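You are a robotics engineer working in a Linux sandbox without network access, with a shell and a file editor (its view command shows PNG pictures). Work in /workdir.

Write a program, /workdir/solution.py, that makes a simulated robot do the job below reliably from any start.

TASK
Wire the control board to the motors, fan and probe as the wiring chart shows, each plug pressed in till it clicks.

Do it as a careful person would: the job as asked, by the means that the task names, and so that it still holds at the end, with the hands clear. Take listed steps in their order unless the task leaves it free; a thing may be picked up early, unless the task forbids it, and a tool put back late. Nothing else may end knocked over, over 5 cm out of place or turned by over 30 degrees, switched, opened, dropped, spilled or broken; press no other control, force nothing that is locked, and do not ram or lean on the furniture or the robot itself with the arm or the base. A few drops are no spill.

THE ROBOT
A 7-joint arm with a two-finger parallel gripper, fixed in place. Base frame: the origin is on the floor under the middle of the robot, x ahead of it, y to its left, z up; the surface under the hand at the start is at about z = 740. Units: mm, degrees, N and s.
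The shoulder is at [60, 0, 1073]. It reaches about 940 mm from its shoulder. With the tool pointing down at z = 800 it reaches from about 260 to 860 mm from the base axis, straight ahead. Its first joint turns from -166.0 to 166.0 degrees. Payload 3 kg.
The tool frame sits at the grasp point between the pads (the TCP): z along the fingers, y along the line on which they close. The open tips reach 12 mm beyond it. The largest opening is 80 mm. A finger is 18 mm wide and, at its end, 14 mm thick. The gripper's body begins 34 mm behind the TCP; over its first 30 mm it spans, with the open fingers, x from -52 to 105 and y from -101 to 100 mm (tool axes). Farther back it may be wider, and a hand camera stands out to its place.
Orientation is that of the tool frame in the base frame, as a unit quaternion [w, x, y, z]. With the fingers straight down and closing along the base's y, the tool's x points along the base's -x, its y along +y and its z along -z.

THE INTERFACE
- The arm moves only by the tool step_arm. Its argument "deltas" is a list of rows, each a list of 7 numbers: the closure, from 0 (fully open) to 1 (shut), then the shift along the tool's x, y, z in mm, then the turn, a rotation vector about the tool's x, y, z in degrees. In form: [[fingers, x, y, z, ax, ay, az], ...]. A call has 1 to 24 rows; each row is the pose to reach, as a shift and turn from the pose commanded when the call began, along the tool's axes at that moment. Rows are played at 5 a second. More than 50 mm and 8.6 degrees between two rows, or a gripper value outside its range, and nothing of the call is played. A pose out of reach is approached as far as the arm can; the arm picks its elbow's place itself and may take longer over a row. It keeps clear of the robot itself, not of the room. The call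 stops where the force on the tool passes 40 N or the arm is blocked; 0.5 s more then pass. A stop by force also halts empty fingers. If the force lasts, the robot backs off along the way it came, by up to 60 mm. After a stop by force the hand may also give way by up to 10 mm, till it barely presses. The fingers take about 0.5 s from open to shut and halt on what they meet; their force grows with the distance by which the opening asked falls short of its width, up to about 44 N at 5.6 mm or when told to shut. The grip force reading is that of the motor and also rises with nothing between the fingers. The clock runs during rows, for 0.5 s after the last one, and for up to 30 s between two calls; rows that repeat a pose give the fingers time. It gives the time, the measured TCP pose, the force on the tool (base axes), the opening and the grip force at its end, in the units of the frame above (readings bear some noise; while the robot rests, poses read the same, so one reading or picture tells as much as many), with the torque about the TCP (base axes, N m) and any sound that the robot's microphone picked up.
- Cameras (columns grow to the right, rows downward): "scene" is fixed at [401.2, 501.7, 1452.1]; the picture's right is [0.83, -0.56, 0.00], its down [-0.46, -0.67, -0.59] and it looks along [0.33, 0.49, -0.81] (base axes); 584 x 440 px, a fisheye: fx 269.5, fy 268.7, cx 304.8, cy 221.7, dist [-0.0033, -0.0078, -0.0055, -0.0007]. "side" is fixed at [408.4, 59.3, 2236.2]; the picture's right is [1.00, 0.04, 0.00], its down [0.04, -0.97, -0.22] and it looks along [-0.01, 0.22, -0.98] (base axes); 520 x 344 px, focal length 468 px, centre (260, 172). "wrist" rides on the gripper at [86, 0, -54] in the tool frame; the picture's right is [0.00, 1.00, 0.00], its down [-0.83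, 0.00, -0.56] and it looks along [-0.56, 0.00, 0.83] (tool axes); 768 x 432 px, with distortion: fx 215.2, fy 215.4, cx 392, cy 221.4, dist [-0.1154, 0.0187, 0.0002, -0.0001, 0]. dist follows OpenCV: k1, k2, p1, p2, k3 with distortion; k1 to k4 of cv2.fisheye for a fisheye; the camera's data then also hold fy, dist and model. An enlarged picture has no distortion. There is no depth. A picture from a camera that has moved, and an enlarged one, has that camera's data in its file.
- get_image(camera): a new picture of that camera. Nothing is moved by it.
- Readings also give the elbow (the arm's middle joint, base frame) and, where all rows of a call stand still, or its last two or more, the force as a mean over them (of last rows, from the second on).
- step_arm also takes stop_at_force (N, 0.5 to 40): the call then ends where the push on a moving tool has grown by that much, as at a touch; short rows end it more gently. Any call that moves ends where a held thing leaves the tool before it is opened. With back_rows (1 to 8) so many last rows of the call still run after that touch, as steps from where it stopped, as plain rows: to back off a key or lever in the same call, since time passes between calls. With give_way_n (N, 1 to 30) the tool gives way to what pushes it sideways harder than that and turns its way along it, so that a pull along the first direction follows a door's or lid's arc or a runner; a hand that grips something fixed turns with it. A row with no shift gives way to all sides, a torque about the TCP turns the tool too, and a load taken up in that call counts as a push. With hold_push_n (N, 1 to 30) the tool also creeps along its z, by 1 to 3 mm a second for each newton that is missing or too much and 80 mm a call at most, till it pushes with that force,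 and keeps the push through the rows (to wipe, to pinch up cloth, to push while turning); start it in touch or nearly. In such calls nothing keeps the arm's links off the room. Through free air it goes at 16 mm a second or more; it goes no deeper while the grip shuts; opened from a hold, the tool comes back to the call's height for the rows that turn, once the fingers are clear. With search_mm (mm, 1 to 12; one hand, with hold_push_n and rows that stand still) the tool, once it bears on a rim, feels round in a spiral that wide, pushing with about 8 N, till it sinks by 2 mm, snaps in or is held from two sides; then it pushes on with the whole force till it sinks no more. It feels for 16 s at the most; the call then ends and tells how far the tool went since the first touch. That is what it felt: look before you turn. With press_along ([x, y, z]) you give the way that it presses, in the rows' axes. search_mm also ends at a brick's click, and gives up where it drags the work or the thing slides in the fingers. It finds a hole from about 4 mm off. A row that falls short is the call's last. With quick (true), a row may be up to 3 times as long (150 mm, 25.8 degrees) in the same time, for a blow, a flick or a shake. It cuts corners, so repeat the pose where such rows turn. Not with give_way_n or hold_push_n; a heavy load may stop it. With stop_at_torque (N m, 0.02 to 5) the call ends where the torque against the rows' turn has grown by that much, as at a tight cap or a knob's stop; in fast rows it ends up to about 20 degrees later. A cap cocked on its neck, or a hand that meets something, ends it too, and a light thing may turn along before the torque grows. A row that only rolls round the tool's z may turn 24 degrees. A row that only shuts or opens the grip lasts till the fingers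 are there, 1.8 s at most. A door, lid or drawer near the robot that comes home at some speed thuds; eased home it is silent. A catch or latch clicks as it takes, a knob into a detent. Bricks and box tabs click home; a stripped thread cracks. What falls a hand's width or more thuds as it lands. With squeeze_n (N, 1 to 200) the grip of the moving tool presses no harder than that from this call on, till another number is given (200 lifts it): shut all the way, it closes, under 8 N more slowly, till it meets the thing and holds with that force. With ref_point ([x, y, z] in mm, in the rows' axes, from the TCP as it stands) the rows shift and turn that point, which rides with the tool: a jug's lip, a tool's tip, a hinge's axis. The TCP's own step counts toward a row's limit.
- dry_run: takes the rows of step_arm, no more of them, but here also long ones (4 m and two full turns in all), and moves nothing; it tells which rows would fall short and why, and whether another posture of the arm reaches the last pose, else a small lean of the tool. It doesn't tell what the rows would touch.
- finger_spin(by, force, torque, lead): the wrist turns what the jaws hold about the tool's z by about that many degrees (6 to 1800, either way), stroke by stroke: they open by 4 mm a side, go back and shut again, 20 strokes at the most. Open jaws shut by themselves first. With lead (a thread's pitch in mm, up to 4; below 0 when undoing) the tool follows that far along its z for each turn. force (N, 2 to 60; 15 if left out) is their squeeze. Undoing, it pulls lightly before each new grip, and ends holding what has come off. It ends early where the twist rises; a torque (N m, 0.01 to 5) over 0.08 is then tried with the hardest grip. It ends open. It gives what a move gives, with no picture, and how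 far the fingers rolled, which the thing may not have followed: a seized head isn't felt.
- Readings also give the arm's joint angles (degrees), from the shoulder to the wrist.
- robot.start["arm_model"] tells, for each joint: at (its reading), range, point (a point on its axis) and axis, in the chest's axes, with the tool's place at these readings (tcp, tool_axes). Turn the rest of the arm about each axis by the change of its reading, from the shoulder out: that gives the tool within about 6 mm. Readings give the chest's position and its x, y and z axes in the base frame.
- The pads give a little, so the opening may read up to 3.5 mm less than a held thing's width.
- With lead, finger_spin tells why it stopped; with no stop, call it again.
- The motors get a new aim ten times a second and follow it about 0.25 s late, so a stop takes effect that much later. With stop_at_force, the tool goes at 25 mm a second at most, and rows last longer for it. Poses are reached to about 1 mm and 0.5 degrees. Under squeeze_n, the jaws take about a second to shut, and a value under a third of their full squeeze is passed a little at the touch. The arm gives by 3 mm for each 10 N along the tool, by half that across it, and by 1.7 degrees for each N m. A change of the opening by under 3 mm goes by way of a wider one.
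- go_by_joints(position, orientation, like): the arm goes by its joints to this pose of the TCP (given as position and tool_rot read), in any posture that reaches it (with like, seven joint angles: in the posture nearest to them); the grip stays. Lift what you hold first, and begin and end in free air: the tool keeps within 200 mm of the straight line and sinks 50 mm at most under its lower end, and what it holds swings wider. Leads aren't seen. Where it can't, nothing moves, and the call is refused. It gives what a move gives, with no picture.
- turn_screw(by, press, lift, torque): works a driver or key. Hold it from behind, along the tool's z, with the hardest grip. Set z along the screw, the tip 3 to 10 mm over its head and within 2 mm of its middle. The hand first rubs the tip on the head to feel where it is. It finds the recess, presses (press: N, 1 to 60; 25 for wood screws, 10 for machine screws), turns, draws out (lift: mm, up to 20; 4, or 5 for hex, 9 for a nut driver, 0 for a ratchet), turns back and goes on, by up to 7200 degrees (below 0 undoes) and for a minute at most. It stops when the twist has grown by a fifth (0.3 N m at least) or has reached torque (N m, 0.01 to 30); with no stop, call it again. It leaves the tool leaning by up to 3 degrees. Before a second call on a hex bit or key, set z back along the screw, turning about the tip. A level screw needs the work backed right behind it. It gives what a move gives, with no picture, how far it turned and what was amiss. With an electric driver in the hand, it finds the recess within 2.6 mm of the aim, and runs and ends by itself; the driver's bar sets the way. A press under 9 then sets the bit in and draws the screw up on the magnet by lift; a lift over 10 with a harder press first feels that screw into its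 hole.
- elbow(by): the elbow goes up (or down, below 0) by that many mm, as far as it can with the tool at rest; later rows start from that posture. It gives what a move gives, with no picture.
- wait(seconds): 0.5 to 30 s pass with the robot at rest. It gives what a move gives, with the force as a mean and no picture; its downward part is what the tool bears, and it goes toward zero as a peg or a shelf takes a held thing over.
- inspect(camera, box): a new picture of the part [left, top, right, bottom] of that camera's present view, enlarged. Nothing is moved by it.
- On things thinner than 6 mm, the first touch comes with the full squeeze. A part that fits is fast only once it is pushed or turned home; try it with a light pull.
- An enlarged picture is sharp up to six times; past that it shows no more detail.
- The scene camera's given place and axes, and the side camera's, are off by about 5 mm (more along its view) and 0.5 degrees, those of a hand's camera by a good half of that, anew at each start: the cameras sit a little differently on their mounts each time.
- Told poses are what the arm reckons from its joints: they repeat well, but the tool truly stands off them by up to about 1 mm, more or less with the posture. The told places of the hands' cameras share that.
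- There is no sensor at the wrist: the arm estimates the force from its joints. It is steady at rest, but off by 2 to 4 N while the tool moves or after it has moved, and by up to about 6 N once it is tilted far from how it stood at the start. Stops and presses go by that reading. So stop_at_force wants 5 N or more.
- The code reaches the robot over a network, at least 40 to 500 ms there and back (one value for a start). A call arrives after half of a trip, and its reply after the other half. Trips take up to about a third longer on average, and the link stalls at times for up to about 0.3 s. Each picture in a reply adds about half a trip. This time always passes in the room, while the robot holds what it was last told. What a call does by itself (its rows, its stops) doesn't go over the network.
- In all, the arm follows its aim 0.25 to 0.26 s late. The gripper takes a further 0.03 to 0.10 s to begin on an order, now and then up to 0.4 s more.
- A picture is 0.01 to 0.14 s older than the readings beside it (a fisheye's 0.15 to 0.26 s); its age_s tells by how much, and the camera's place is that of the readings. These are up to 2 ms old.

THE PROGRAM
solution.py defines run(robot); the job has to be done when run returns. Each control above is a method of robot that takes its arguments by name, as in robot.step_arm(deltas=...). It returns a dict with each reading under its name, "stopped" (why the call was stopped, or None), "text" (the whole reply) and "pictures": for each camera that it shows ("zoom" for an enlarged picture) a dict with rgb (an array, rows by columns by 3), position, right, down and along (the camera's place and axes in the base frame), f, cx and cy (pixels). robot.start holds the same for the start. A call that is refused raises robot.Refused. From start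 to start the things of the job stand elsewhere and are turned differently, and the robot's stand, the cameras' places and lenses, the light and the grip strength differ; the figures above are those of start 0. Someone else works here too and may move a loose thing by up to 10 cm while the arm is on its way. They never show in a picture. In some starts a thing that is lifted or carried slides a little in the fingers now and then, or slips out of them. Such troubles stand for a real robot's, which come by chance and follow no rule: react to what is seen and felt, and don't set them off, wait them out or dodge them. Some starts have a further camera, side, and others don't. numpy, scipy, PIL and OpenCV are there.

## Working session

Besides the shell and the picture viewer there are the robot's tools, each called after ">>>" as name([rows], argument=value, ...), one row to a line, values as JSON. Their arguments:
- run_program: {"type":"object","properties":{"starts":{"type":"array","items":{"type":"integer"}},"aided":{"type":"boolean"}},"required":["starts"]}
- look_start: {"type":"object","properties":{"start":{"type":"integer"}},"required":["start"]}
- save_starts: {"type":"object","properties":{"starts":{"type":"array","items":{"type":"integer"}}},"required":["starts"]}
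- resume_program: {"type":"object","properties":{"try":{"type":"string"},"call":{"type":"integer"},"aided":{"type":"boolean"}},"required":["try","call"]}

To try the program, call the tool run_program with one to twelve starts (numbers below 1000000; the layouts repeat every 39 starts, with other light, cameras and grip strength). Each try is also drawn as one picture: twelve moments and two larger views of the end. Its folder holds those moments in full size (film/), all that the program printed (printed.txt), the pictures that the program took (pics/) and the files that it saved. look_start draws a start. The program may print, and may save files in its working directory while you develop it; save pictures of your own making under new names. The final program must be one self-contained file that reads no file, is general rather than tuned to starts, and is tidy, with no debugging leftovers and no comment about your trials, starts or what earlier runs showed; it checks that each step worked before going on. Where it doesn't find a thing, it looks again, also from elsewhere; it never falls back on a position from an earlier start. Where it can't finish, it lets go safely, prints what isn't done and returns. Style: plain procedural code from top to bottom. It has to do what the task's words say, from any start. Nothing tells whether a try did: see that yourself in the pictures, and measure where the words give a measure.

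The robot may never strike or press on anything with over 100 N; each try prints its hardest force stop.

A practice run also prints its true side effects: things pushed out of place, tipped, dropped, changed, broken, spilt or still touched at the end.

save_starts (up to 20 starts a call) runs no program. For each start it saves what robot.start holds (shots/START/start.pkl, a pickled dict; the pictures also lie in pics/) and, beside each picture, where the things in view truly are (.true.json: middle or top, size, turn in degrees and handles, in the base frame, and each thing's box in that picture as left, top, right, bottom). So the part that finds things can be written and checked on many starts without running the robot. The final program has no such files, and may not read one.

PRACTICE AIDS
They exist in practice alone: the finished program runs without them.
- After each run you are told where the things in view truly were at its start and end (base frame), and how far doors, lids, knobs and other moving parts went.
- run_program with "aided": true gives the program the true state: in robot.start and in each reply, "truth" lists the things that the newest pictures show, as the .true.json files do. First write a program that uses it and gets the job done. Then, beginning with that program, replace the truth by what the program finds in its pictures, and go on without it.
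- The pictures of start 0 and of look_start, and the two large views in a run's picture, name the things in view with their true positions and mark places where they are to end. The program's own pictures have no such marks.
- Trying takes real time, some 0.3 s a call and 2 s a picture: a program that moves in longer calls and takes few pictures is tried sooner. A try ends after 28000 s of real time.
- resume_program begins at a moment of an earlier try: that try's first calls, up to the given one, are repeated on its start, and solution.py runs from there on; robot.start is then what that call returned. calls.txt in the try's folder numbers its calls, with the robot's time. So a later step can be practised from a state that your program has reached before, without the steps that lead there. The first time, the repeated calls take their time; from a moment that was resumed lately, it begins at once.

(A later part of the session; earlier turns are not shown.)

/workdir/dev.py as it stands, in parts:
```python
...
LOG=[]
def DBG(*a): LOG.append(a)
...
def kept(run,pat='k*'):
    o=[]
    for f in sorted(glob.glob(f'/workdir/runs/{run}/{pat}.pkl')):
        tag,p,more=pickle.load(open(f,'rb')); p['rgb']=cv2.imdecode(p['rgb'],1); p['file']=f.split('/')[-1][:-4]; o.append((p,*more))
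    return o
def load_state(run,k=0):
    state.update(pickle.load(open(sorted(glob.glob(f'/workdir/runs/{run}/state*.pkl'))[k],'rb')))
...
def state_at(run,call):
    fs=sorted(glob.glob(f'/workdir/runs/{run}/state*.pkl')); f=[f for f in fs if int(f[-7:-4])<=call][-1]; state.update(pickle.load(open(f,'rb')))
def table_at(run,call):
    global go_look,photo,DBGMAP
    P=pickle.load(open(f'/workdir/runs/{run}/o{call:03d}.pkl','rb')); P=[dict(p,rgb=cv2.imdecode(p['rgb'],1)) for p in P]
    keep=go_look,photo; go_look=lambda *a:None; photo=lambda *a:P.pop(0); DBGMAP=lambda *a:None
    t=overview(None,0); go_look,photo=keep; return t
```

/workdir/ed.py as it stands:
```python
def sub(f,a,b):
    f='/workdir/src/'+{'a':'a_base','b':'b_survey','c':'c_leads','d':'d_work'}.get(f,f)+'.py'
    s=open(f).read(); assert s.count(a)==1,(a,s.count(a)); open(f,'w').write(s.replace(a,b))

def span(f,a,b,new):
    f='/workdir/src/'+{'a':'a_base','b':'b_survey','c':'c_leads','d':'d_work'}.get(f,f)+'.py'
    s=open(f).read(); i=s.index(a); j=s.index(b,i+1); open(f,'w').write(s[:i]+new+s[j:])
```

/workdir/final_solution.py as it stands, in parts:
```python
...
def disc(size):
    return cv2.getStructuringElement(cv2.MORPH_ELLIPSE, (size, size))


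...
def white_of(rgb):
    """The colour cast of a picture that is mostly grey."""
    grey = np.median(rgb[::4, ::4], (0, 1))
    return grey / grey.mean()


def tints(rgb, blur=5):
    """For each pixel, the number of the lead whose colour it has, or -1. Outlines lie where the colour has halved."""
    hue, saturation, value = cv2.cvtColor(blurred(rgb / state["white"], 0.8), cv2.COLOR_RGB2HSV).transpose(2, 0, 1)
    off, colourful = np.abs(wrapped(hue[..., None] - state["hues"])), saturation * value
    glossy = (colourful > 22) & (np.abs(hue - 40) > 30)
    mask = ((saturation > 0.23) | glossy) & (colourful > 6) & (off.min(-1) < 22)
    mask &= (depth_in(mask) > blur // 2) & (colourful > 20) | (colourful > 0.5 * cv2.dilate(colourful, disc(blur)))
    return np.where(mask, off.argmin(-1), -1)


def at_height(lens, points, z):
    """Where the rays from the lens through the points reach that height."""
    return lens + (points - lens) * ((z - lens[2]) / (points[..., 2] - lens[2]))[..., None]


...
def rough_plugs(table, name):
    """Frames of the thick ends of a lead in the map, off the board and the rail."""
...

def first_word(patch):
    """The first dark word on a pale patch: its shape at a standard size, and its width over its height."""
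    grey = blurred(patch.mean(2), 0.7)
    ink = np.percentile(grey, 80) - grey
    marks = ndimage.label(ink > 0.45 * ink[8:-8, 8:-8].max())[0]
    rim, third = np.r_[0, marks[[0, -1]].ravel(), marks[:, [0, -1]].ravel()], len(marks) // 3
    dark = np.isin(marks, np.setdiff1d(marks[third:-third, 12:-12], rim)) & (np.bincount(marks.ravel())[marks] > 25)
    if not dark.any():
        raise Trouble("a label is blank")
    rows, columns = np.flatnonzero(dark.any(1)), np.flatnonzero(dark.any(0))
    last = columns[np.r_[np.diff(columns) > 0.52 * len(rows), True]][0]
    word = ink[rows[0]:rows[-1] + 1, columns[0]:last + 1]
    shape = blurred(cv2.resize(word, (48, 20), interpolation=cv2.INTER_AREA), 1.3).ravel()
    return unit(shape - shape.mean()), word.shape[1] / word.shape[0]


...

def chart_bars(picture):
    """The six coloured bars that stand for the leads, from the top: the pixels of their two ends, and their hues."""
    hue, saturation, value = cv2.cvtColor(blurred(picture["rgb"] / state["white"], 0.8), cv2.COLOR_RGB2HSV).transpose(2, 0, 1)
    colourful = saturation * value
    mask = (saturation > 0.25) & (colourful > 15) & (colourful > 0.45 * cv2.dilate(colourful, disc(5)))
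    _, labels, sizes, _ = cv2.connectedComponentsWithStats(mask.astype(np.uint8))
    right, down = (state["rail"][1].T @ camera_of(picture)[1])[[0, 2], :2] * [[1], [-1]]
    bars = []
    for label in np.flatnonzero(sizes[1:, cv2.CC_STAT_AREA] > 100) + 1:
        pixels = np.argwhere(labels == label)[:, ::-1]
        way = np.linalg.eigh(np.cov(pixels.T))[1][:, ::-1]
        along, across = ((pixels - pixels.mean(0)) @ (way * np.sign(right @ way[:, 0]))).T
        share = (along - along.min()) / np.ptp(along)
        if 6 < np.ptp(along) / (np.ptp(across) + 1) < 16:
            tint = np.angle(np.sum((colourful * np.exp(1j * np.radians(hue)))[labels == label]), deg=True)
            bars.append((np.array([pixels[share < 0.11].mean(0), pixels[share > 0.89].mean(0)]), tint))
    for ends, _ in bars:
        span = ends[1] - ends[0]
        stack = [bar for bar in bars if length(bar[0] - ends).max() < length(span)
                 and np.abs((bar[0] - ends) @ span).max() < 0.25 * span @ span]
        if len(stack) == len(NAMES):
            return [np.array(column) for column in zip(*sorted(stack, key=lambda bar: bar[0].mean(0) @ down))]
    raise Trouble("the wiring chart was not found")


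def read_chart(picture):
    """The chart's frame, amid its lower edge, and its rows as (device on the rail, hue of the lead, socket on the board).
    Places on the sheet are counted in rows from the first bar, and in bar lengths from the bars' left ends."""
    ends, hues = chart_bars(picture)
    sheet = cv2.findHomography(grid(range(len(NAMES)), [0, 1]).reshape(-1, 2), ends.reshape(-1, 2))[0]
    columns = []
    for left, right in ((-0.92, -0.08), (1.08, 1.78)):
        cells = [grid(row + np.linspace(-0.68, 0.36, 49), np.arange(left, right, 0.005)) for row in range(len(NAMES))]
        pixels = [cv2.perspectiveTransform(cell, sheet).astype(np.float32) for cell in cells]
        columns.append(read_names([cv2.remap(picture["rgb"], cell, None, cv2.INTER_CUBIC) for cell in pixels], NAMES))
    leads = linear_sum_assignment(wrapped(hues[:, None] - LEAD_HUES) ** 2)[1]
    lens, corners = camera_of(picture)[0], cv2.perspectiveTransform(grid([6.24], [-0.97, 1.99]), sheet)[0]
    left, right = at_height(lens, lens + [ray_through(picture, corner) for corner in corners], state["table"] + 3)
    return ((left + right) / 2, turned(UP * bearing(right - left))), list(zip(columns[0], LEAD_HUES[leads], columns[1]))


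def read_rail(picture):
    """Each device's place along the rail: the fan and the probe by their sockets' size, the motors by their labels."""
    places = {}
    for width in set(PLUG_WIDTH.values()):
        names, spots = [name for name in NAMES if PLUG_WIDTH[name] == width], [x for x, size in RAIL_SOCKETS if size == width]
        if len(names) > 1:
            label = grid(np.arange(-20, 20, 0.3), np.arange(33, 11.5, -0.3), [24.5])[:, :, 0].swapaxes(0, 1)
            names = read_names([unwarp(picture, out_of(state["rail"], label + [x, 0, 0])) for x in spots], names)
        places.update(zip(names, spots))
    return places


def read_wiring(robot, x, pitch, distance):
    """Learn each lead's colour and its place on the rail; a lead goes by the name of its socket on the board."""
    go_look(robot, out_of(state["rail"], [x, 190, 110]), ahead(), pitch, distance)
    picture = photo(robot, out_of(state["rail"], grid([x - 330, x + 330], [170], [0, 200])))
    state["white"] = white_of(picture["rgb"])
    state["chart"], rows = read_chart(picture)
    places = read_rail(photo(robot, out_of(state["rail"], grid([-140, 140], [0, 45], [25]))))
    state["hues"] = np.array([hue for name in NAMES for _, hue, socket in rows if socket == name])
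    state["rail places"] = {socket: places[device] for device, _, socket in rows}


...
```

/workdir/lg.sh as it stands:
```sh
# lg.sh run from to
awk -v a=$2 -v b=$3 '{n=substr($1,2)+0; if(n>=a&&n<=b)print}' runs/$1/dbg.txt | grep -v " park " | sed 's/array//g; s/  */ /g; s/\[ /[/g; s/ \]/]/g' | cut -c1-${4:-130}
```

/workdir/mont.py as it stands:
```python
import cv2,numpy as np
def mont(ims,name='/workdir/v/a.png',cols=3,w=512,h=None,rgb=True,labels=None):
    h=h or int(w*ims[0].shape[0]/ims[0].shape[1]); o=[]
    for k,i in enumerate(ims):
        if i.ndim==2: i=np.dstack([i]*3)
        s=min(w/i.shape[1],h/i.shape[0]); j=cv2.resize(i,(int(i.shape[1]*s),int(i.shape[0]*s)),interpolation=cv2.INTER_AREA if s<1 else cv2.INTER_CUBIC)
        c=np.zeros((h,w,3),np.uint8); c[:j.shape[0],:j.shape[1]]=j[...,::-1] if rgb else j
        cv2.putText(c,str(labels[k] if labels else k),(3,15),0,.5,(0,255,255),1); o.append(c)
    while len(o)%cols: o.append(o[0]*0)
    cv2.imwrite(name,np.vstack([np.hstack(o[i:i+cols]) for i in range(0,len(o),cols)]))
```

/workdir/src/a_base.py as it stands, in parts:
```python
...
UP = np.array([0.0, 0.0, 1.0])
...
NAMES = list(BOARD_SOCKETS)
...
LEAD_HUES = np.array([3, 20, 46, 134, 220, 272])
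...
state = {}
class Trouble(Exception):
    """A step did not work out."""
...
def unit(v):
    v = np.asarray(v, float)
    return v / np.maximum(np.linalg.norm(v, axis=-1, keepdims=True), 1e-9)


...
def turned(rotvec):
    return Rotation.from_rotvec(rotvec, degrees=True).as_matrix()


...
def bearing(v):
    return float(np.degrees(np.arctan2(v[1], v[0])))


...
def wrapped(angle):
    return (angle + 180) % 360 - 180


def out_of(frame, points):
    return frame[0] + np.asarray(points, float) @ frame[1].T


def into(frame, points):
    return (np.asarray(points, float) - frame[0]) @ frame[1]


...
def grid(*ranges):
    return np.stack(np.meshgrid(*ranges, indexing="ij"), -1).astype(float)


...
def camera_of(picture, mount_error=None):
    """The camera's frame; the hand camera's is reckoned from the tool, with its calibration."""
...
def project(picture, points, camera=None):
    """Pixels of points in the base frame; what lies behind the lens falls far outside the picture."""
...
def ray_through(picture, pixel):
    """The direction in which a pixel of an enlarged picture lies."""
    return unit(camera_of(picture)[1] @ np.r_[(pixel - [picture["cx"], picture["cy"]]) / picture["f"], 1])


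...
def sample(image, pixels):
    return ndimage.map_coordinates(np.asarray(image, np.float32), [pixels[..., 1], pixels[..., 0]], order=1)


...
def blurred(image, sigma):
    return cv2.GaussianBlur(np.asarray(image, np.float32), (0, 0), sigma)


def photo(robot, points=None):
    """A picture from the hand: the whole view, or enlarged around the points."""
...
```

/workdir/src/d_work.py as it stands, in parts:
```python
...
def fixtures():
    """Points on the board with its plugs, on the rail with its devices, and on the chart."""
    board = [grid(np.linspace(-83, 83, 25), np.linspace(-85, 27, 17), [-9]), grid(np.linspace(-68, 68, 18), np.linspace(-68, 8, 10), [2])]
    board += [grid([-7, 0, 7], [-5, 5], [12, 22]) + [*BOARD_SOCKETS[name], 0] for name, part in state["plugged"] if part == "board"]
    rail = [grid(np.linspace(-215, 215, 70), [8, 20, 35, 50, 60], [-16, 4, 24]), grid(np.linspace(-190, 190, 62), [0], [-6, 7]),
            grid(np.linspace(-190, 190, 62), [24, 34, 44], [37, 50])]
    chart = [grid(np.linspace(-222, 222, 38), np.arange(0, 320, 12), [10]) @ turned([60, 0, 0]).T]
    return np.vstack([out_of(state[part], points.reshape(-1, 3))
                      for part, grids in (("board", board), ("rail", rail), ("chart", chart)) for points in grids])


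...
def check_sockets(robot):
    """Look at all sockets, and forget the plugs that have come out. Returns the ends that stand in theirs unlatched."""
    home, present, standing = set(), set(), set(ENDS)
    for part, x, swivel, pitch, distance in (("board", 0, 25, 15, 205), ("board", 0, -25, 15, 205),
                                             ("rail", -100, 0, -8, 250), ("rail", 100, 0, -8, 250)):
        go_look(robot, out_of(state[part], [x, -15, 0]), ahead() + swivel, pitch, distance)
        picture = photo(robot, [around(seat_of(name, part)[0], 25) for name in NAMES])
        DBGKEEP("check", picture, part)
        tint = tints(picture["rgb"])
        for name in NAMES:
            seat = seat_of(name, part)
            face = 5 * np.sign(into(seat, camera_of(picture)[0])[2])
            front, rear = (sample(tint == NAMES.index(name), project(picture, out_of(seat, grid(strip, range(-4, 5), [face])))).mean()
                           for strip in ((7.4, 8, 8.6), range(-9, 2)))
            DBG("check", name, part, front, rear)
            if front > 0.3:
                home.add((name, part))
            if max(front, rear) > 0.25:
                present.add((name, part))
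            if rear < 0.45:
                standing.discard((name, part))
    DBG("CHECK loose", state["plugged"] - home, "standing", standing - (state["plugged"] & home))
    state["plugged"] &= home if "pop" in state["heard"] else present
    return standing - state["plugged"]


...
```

```bash
cd /workdir && python - <<'E'
from ed import *
sub('c','''    off, colourful = np.abs(wrapped(hue[..., None] - state["hues"])), saturation * value
''','''    overexposed_orange = (cv2.dilate(rgb[..., 0].copy(), disc(5)) > 250) & (hue > 25) & (hue < 57 - 27 * saturation)
    hue = np.where(overexposed_orange, 25, hue)
    off, colourful = np.abs(wrapped(hue[..., None] - state["hues"])), saturation * value
''')
span('d','''            front, rear = (sample(tint ==''','''    DBG("CHECK loose"''','''            strips = [project(picture, out_of(seat, grid(along, range(-4, 5), [face]))) for along in ((7.4, 8, 8.6), range(-9, 2))]
            front, rear = (sample(tint == NAMES.index(name), strip).mean() for strip in strips)
            glare = sample((tint < 0) & (picture["rgb"].max(2) > 245), strips[1]).mean() > 0.6
            DBG("check", name, part, front, rear, glare)
            if front > 0.3 or glare:
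                home.add((name, part))
            if max(front, rear) > 0.25 or glare:
                present.add((name, part))
            if rear < 0.45:
                standing.discard((name, part))
''')
span('c_mchart','def first_word(','def chart_bars(','''def first_words(patch):
    """The dark writing on a pale patch, up to each gap that may end a word: its shape, and its width over its height."""
    grey = blurred(patch.mean(2), 0.7)
    ink = np.percentile(grey, 80) - grey
    marks = ndimage.label(ink > 0.45 * ink[8:-8, 8:-8].max())[0]
    rim, third = np.r_[0, marks[[0, -1]].ravel(), marks[:, [0, -1]].ravel()], len(marks) // 3
    dark = np.isin(marks, np.setdiff1d(marks[third:-third, 12:-12], rim)) & (np.bincount(marks.ravel())[marks] > 25)
    if not dark.any():
        raise Trouble("a label is blank")
    rows, columns = np.flatnonzero(dark.any(1)), np.flatnonzero(dark.any(0))
    words = []
    for last in columns[np.r_[np.diff(columns) > 0.4 * len(rows), True]]:
        word = ink[rows[0]:rows[-1] + 1, columns[0]:last + 1]
        shape = blurred(cv2.resize(word, (48, 20), interpolation=cv2.INTER_AREA), 1.3).ravel()
        words.append((unit(shape - shape.mean()), word.shape[1] / word.shape[0]))
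    return words


def read_names(patches, names):
    """Which of the names each patch begins with; each name stands on one of them."""
    models = [first_words(cv2.putText(np.full((90, 330, 3), 255, np.uint8), name, (10, 70), cv2.FONT_HERSHEY_SIMPLEX, 2.3,
                                      (0, 0, 0), 9))[-1] for name in names]
    likeness = np.array([[max(shape @ model - abs(np.log(aspect / usual)) for shape, aspect in words) for model, usual in models]
                         for words in map(first_words, patches)])
    rows, columns = linear_sum_assignment(likeness, maximize=True)
    DBG("READ", np.round(likeness[rows, columns], 2).tolist(), np.round(np.sort(likeness, 1)[:, -2], 2).tolist(), columns)
    if likeness[rows, columns].min() < 0.1 or (likeness.argmax(1) != columns).sum() > 1:
        raise Trouble("the labels could not be read")
    return [names[k] for k in columns]


''')
span('c_mchart','def read_chart(','def read_rail(','''def sheet_pixels(ends, places):
    """Pixels of places on the chart, counted in rows from the first bar and in bar lengths from the bars' left ends."""
    sheet = cv2.findHomography(grid(range(len(NAMES)), [0, 1]).reshape(-1, 2), ends.reshape(-1, 2))[0]
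    return cv2.perspectiveTransform(places, sheet).astype(np.float32)


def chart_frame(picture):
    """The chart's frame: amid its lower edge, with y up the sheet."""
    lens, corners = camera_of(picture)[0], sheet_pixels(chart_bars(picture)[0], grid([6.24], [-0.97, 1.99]))[0]
    left, right = at_height(lens, lens + [ray_through(picture, corner) for corner in corners], state["table"] + 3)
    return (left + right) / 2, turned(UP * bearing(right - left)) @ turned([60, 0, 0])


def read_chart(picture):
    """The chart's rows as (device on the rail, hue of the lead, socket on the board)."""
    ends, hues = chart_bars(picture)
    columns = []
    for left, right in ((-0.92, -0.08), (1.08, 1.78)):
        cells = [grid(row + np.linspace(-0.68, 0.36, 49), np.arange(left, right, 0.005)) for row in range(len(NAMES))]
        patches = [cv2.remap(picture["rgb"], sheet_pixels(ends, cell), None, cv2.INTER_CUBIC) for cell in cells]
        columns.append(read_names(patches, NAMES))
    leads = linear_sum_assignment(wrapped(hues[:, None] - LEAD_HUES) ** 2)[1]
    DBG("HUES", hues)
    return list(zip(columns[0], LEAD_HUES[leads], columns[1]))


''')
sub('c_mchart','''    state["chart"], rows = read_chart(picture)
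''','''    state["chart"] = chart_frame(picture)
    rows = read_chart(photo(robot, out_of(state["chart"], grid([-225, 225], [0, 250], [0]))))
''')
sub('d',''', [10]) @ turned([60, 0, 0]).T]''',''', [10])]''')
E
cat > t31.py <<'E'
exec(open('dev.py').read())
for r in sorted(glob.glob('runs/040*')):
    r=r[5:]; load_state(r if '169' not in r else '040_start170',0)
    for (p,) in kept(r,'k*chart'):
        LOG.clear(); state['white']=white_of(p['rgb'])
        try: rows=read_chart(p)
        except Trouble as t: rows=t
        fr=chart_frame(p); ends=chart_bars(p)[0]; lens=camera_of(p)[0]
        on=[into(fr,lens+ray_through(p,e)*((fr[0]-lens)@fr[1][:,2])/(ray_through(p,e)@fr[1][:,2]))[:2].round() for e in (ends[0,0],ends[5,1])]
        print(r,LOG[0][1:3],*on)
r='040_start211'
for c in (367,401,435,469,503,537):
    state_at(r,c); t=table_at(r,c); print(c,[into(state['board'],p[0]) for p in rough_plugs(t,'PROBE')],len(rough_plugs(t,'X')))
E
python t31.py; sh lg.sh 040_start233 28 47 110 | grep -E "near|PRESS|SLID|FLUSH"; sh lg.sh 040_start233 160 180 110 | grep -v plan
```

```text
040_start169 ([0.83, 0.86, 0.8, 0.07, 0.49, 0.59], [0.38, 0.34, 0.29, 0.15, 0.13, -0.47]) [-76. 217.] [68. 43.]
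040_start169 ([0.79, 0.92, 0.86, 0.38, 0.55, 0.6], [0.34, 0.38, 0.33, 0.23, 0.14, -0.45]) [-76. 217.] [69. 43.]
040_start169 ([0.87, 0.77, 0.82, 0.09, 0.47, 0.6], [0.33, 0.37, 0.37, 0.1, 0.14, -0.46]) [-75. 217.] [69. 43.]
040_start169 ([0.79, 0.7, 0.85, 0.4, 0.51, 0.62], [0.41, 0.34, 0.34, 0.19, 0.14, -0.43]) [-74. 217.] [70. 43.]
040_start170 ([0.86, 0.91, 0.89, 0.57, 0.55, 0.62], [0.34, 0.35, 0.34, 0.05, 0.12, -0.43]) [-73. 216.] [70. 43.]
040_start211 ([0.75, 0.88, 0.81, 0.69, 0.57, 0.65], [0.32, 0.25, 0.19, 0.09, 0.14, -0.38]) [-74. 216.] [70. 43.]
040_start221 ([0.75, 0.87, 0.91, 0.67, 0.56, 0.65], [0.31, 0.23, 0.34, 0.08, 0.16, -0.4]) [-73. 216.] [70. 43.]
040_start233 ([0.85, 0.96, 0.86, 0.6, 0.56, 0.65], [0.39, 0.36, 0.28, 0.19, 0.13, -0.39]) [-72. 217.] [71. 43.]
040_start256 ([0.81, 0.87, 0.86, 0.59, 0.62, 0.6], [0.4, 0.22, 0.29, 0.17, 0.1, -0.42]) [-72. 216.] [70. 43.]
040_start278 ([0.84, 0.84, 0.89, 0.64, 0.55, 0.61], [0.43, 0.39, 0.3, 0.08, 0.14, -0.45]) [-74. 216.] [69. 43.]
040_start279 ([0.81, 0.93, 0.86, 0.67, 0.57, 0.67], [0.36, 0.31, 0.27, 0.07, 0.15, -0.38]) [-71. 216.] [70. 43.]
040_start283 ([0.85, 0.91, 0.83, 0.55, 0.57, 0.66], [0.4, 0.3, 0.25, 0.16, 0.12, -0.42]) [-73. 216.] [70. 43.]
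040_start288 ([0.75, 0.9, 0.89, 0.66, 0.55, 0.65], [0.31, 0.26, 0.33, 0.07, 0.14, -0.37]) [-71. 216.] [70. 44.]
367 [array([343.79, -65.93, -23.02])] 0
401 [array([391.84,  13.34, -23.02])] 0
435 [array([340.38, -66.49, -23.02])] 0
469 [array([403.11,  14.64, -23.02])] 0
503 [array([344.4 , -77.28, -23.02])] 0
537 [array([391.36,  -0.81, -23.02])] 0
[29 52.3] near FEED 0.17 [-0.2 -0.3 0.7] [-0.1 5.1 -0.2]
[38 67.6] near FEED 0.14 [-3. -0.1 -3.9] [0. 12.5 0.2]
[38 67.6] SLID
[40 75.2] PRESS FEED rail [-0.9 -0.2 3.5] 
[42 76.6] near FEED 0.12 [1.5 -0.6 5.6] [-0. -2.5 -0.5]
[42 76.6] SLID
[44 82.2] PRESS FEED rail [0.7 -0.5 0.] snap
[47 86.9] FLUSH FEED rail [1. -0.5 0.1] snap
[160 283.6] . [-317.1 -16.7 15.5] F [-2.3 -0.4 1.8] w 25.1 [62 42 -17 114 91 16 83]
[161 285.0] . [-317.2 -16.8 15.5] F [-0.1 -0.3 0.1] w 14.1 [62 42 -17 114 91 16 83]
[162 285.0] near Z 0.11 [-0.2 -0.4 -0.3] [-0. 2.7 -0.]
[163 287.3] . [-317.3 -17.1 85.7] F [-1.3 0.6 -2.2] w 14.1 [66 32 -22 120 77 17 96]
[163 287.3] LAY 46 [268.6 -77.9 -23.1]
[164 289.3] . [-317.4 -17.2 85.7] F [-1.9 -0.7 0.9] w 14.1 [85 40 -43 120 88 28 94]
[165 297.1] . [-269.9 -16.9 399.6] F [-2. 0.5 -0.4] w 14.2 [81 -13 -43 129 -10 31 -198]
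[166 300.7] . [299.8 -24. 410.1] F [-1.6 0.9 1.] w 14.1 [-10 -20 -14 134 -6 46 -178]
[167 302.2] . [299.3 -23.4 282.2] F [-1.4 -1.8 0.8] w 14.1 [-15 -11 -11 145 -3 25 -181]
[168 303.3] . [253.8 3.6 250.4] F [-0.6 -2.3 -0.6] w 14.1 [-10 -6 -9 145 0 20 -182]
[169 304.6] . [191.4 40.7 204.8] F [-1.4 -0.8 0.1] w 14.1 [-6 3 -6 143 3 14 -184]
[170 306.1] . [108.6 90.6 117.] F [-1.9 -0.6 2.] w 14.1 [-8 21 4 138 -4 -4 -180]
[171 307.9] . [106.7 93. 45.7] F [-1.2 -1.8 0.9] w 14.1 [-5 33 1 134 -6 -12 -178]
[172 307.9] near Z 0.18 [-3. -0. -5.] [0.1 9.7 0.1]
[172 307.9] SLID
[173 309.5] . [109. 95.3 51.6] F [-2.1 -0.9 -1.1] w 14.1 [-5 35 0 136 -6 -22 -179]
[174 315.3] . [108.9 104.4 54.9] F [-4.6 -0.7 0.6] w 14.1 [-6 34 1 134 -8 -18 -177] STOP stopped in row 6: it 
[174 315.3] PRESS Z rail [-1.2 -0.7 4.1] 
[175 316.7] . [108.4 94.4 54.9] F [-1.1 -1.5 0.4] w 14.1 [-5 33 0 136 -8 -19 -177]
[176 316.7] near Z 0.15 [0. -0.4 1.1] [-0. 1.5 0.2]
[177 318.4] . [109.2 95.5 51.2] F [-3. -2.1 0.2] w 14.1 [-4 35 -1 136 -7 -22 -177]
[178 323.8] . [110.5 104.8 54.8] F [-7.4 -0.1 2.9] w 14.1 [-5 34 0 133 -10 -17 -176] STOP stopped in row 6: it
[178 323.8] PRESS Z rail [-0.8 -2.3 4.] 
[179 325.2] . [111.3 94.5 54.5] F [-1.5 -0.7 1.9] w 14.1 [-5 33 -1 135 -10 -19 -176]
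[179 325.2] TROUBLE the plug did not click
```

```bash
cd /workdir && ls && cat mk.sh && wc -l src/*.py && cat final.py
```

```text
boards.pkl
cal.pkl
dev.py
e1.py
e2.py
e3.py
e4.py
e5.py
e6.py
e7.py
e8.py
ed.py
ev.sh
final.py
final_solution.py
kin.py
lay.pkl
lay.py
lg.sh
lib.py
m1.npy
m1.py
mk.sh
mont.py
mv.py
patches.pkl
pics
res.py
runs
shots
sk.py
slip.py
solution.py
src
src_009
src_012
src_015
src_023
src_032
start0
sv.py
t1.py
t10.py
t11.py
t12.py
t13.py
t14.py
t15.py
t16.py
t17.py
t18.py
t19.py
t2.py
t20.py
t21.py
t22.py
t23.py
t3.py
t30.py
t31.py
t32.py
t33.py
t34.py
t35.py
t36.py
t37.py
t38.py
t39.py
t4.py
t40.py
t5.py
t6.py
t7.py
t8.py
t9.py
v
cd /workdir; cat src/a_base.py src/dbg.py src/[b-z]_*.py $1 src/devrun.py > solution.py; python -c "import solution"
  382 src/a_base.py
  189 src/b_survey.py
  181 src/c_leads.py
  110 src/c_mchart.py
  628 src/d_work.py
   29 src/dbg.py
    5 src/devrun.py
 1524 total
import glob,re
text=''.join(open(f).read() for f in sorted(glob.glob('/workdir/src/[a-z]_*.py')))
lines=[l for l in text.split('\n') if 'DBG' not in l]
open('/workdir/final_solution.py','w').write('\n'.join(lines).rstrip()+'\n')
```

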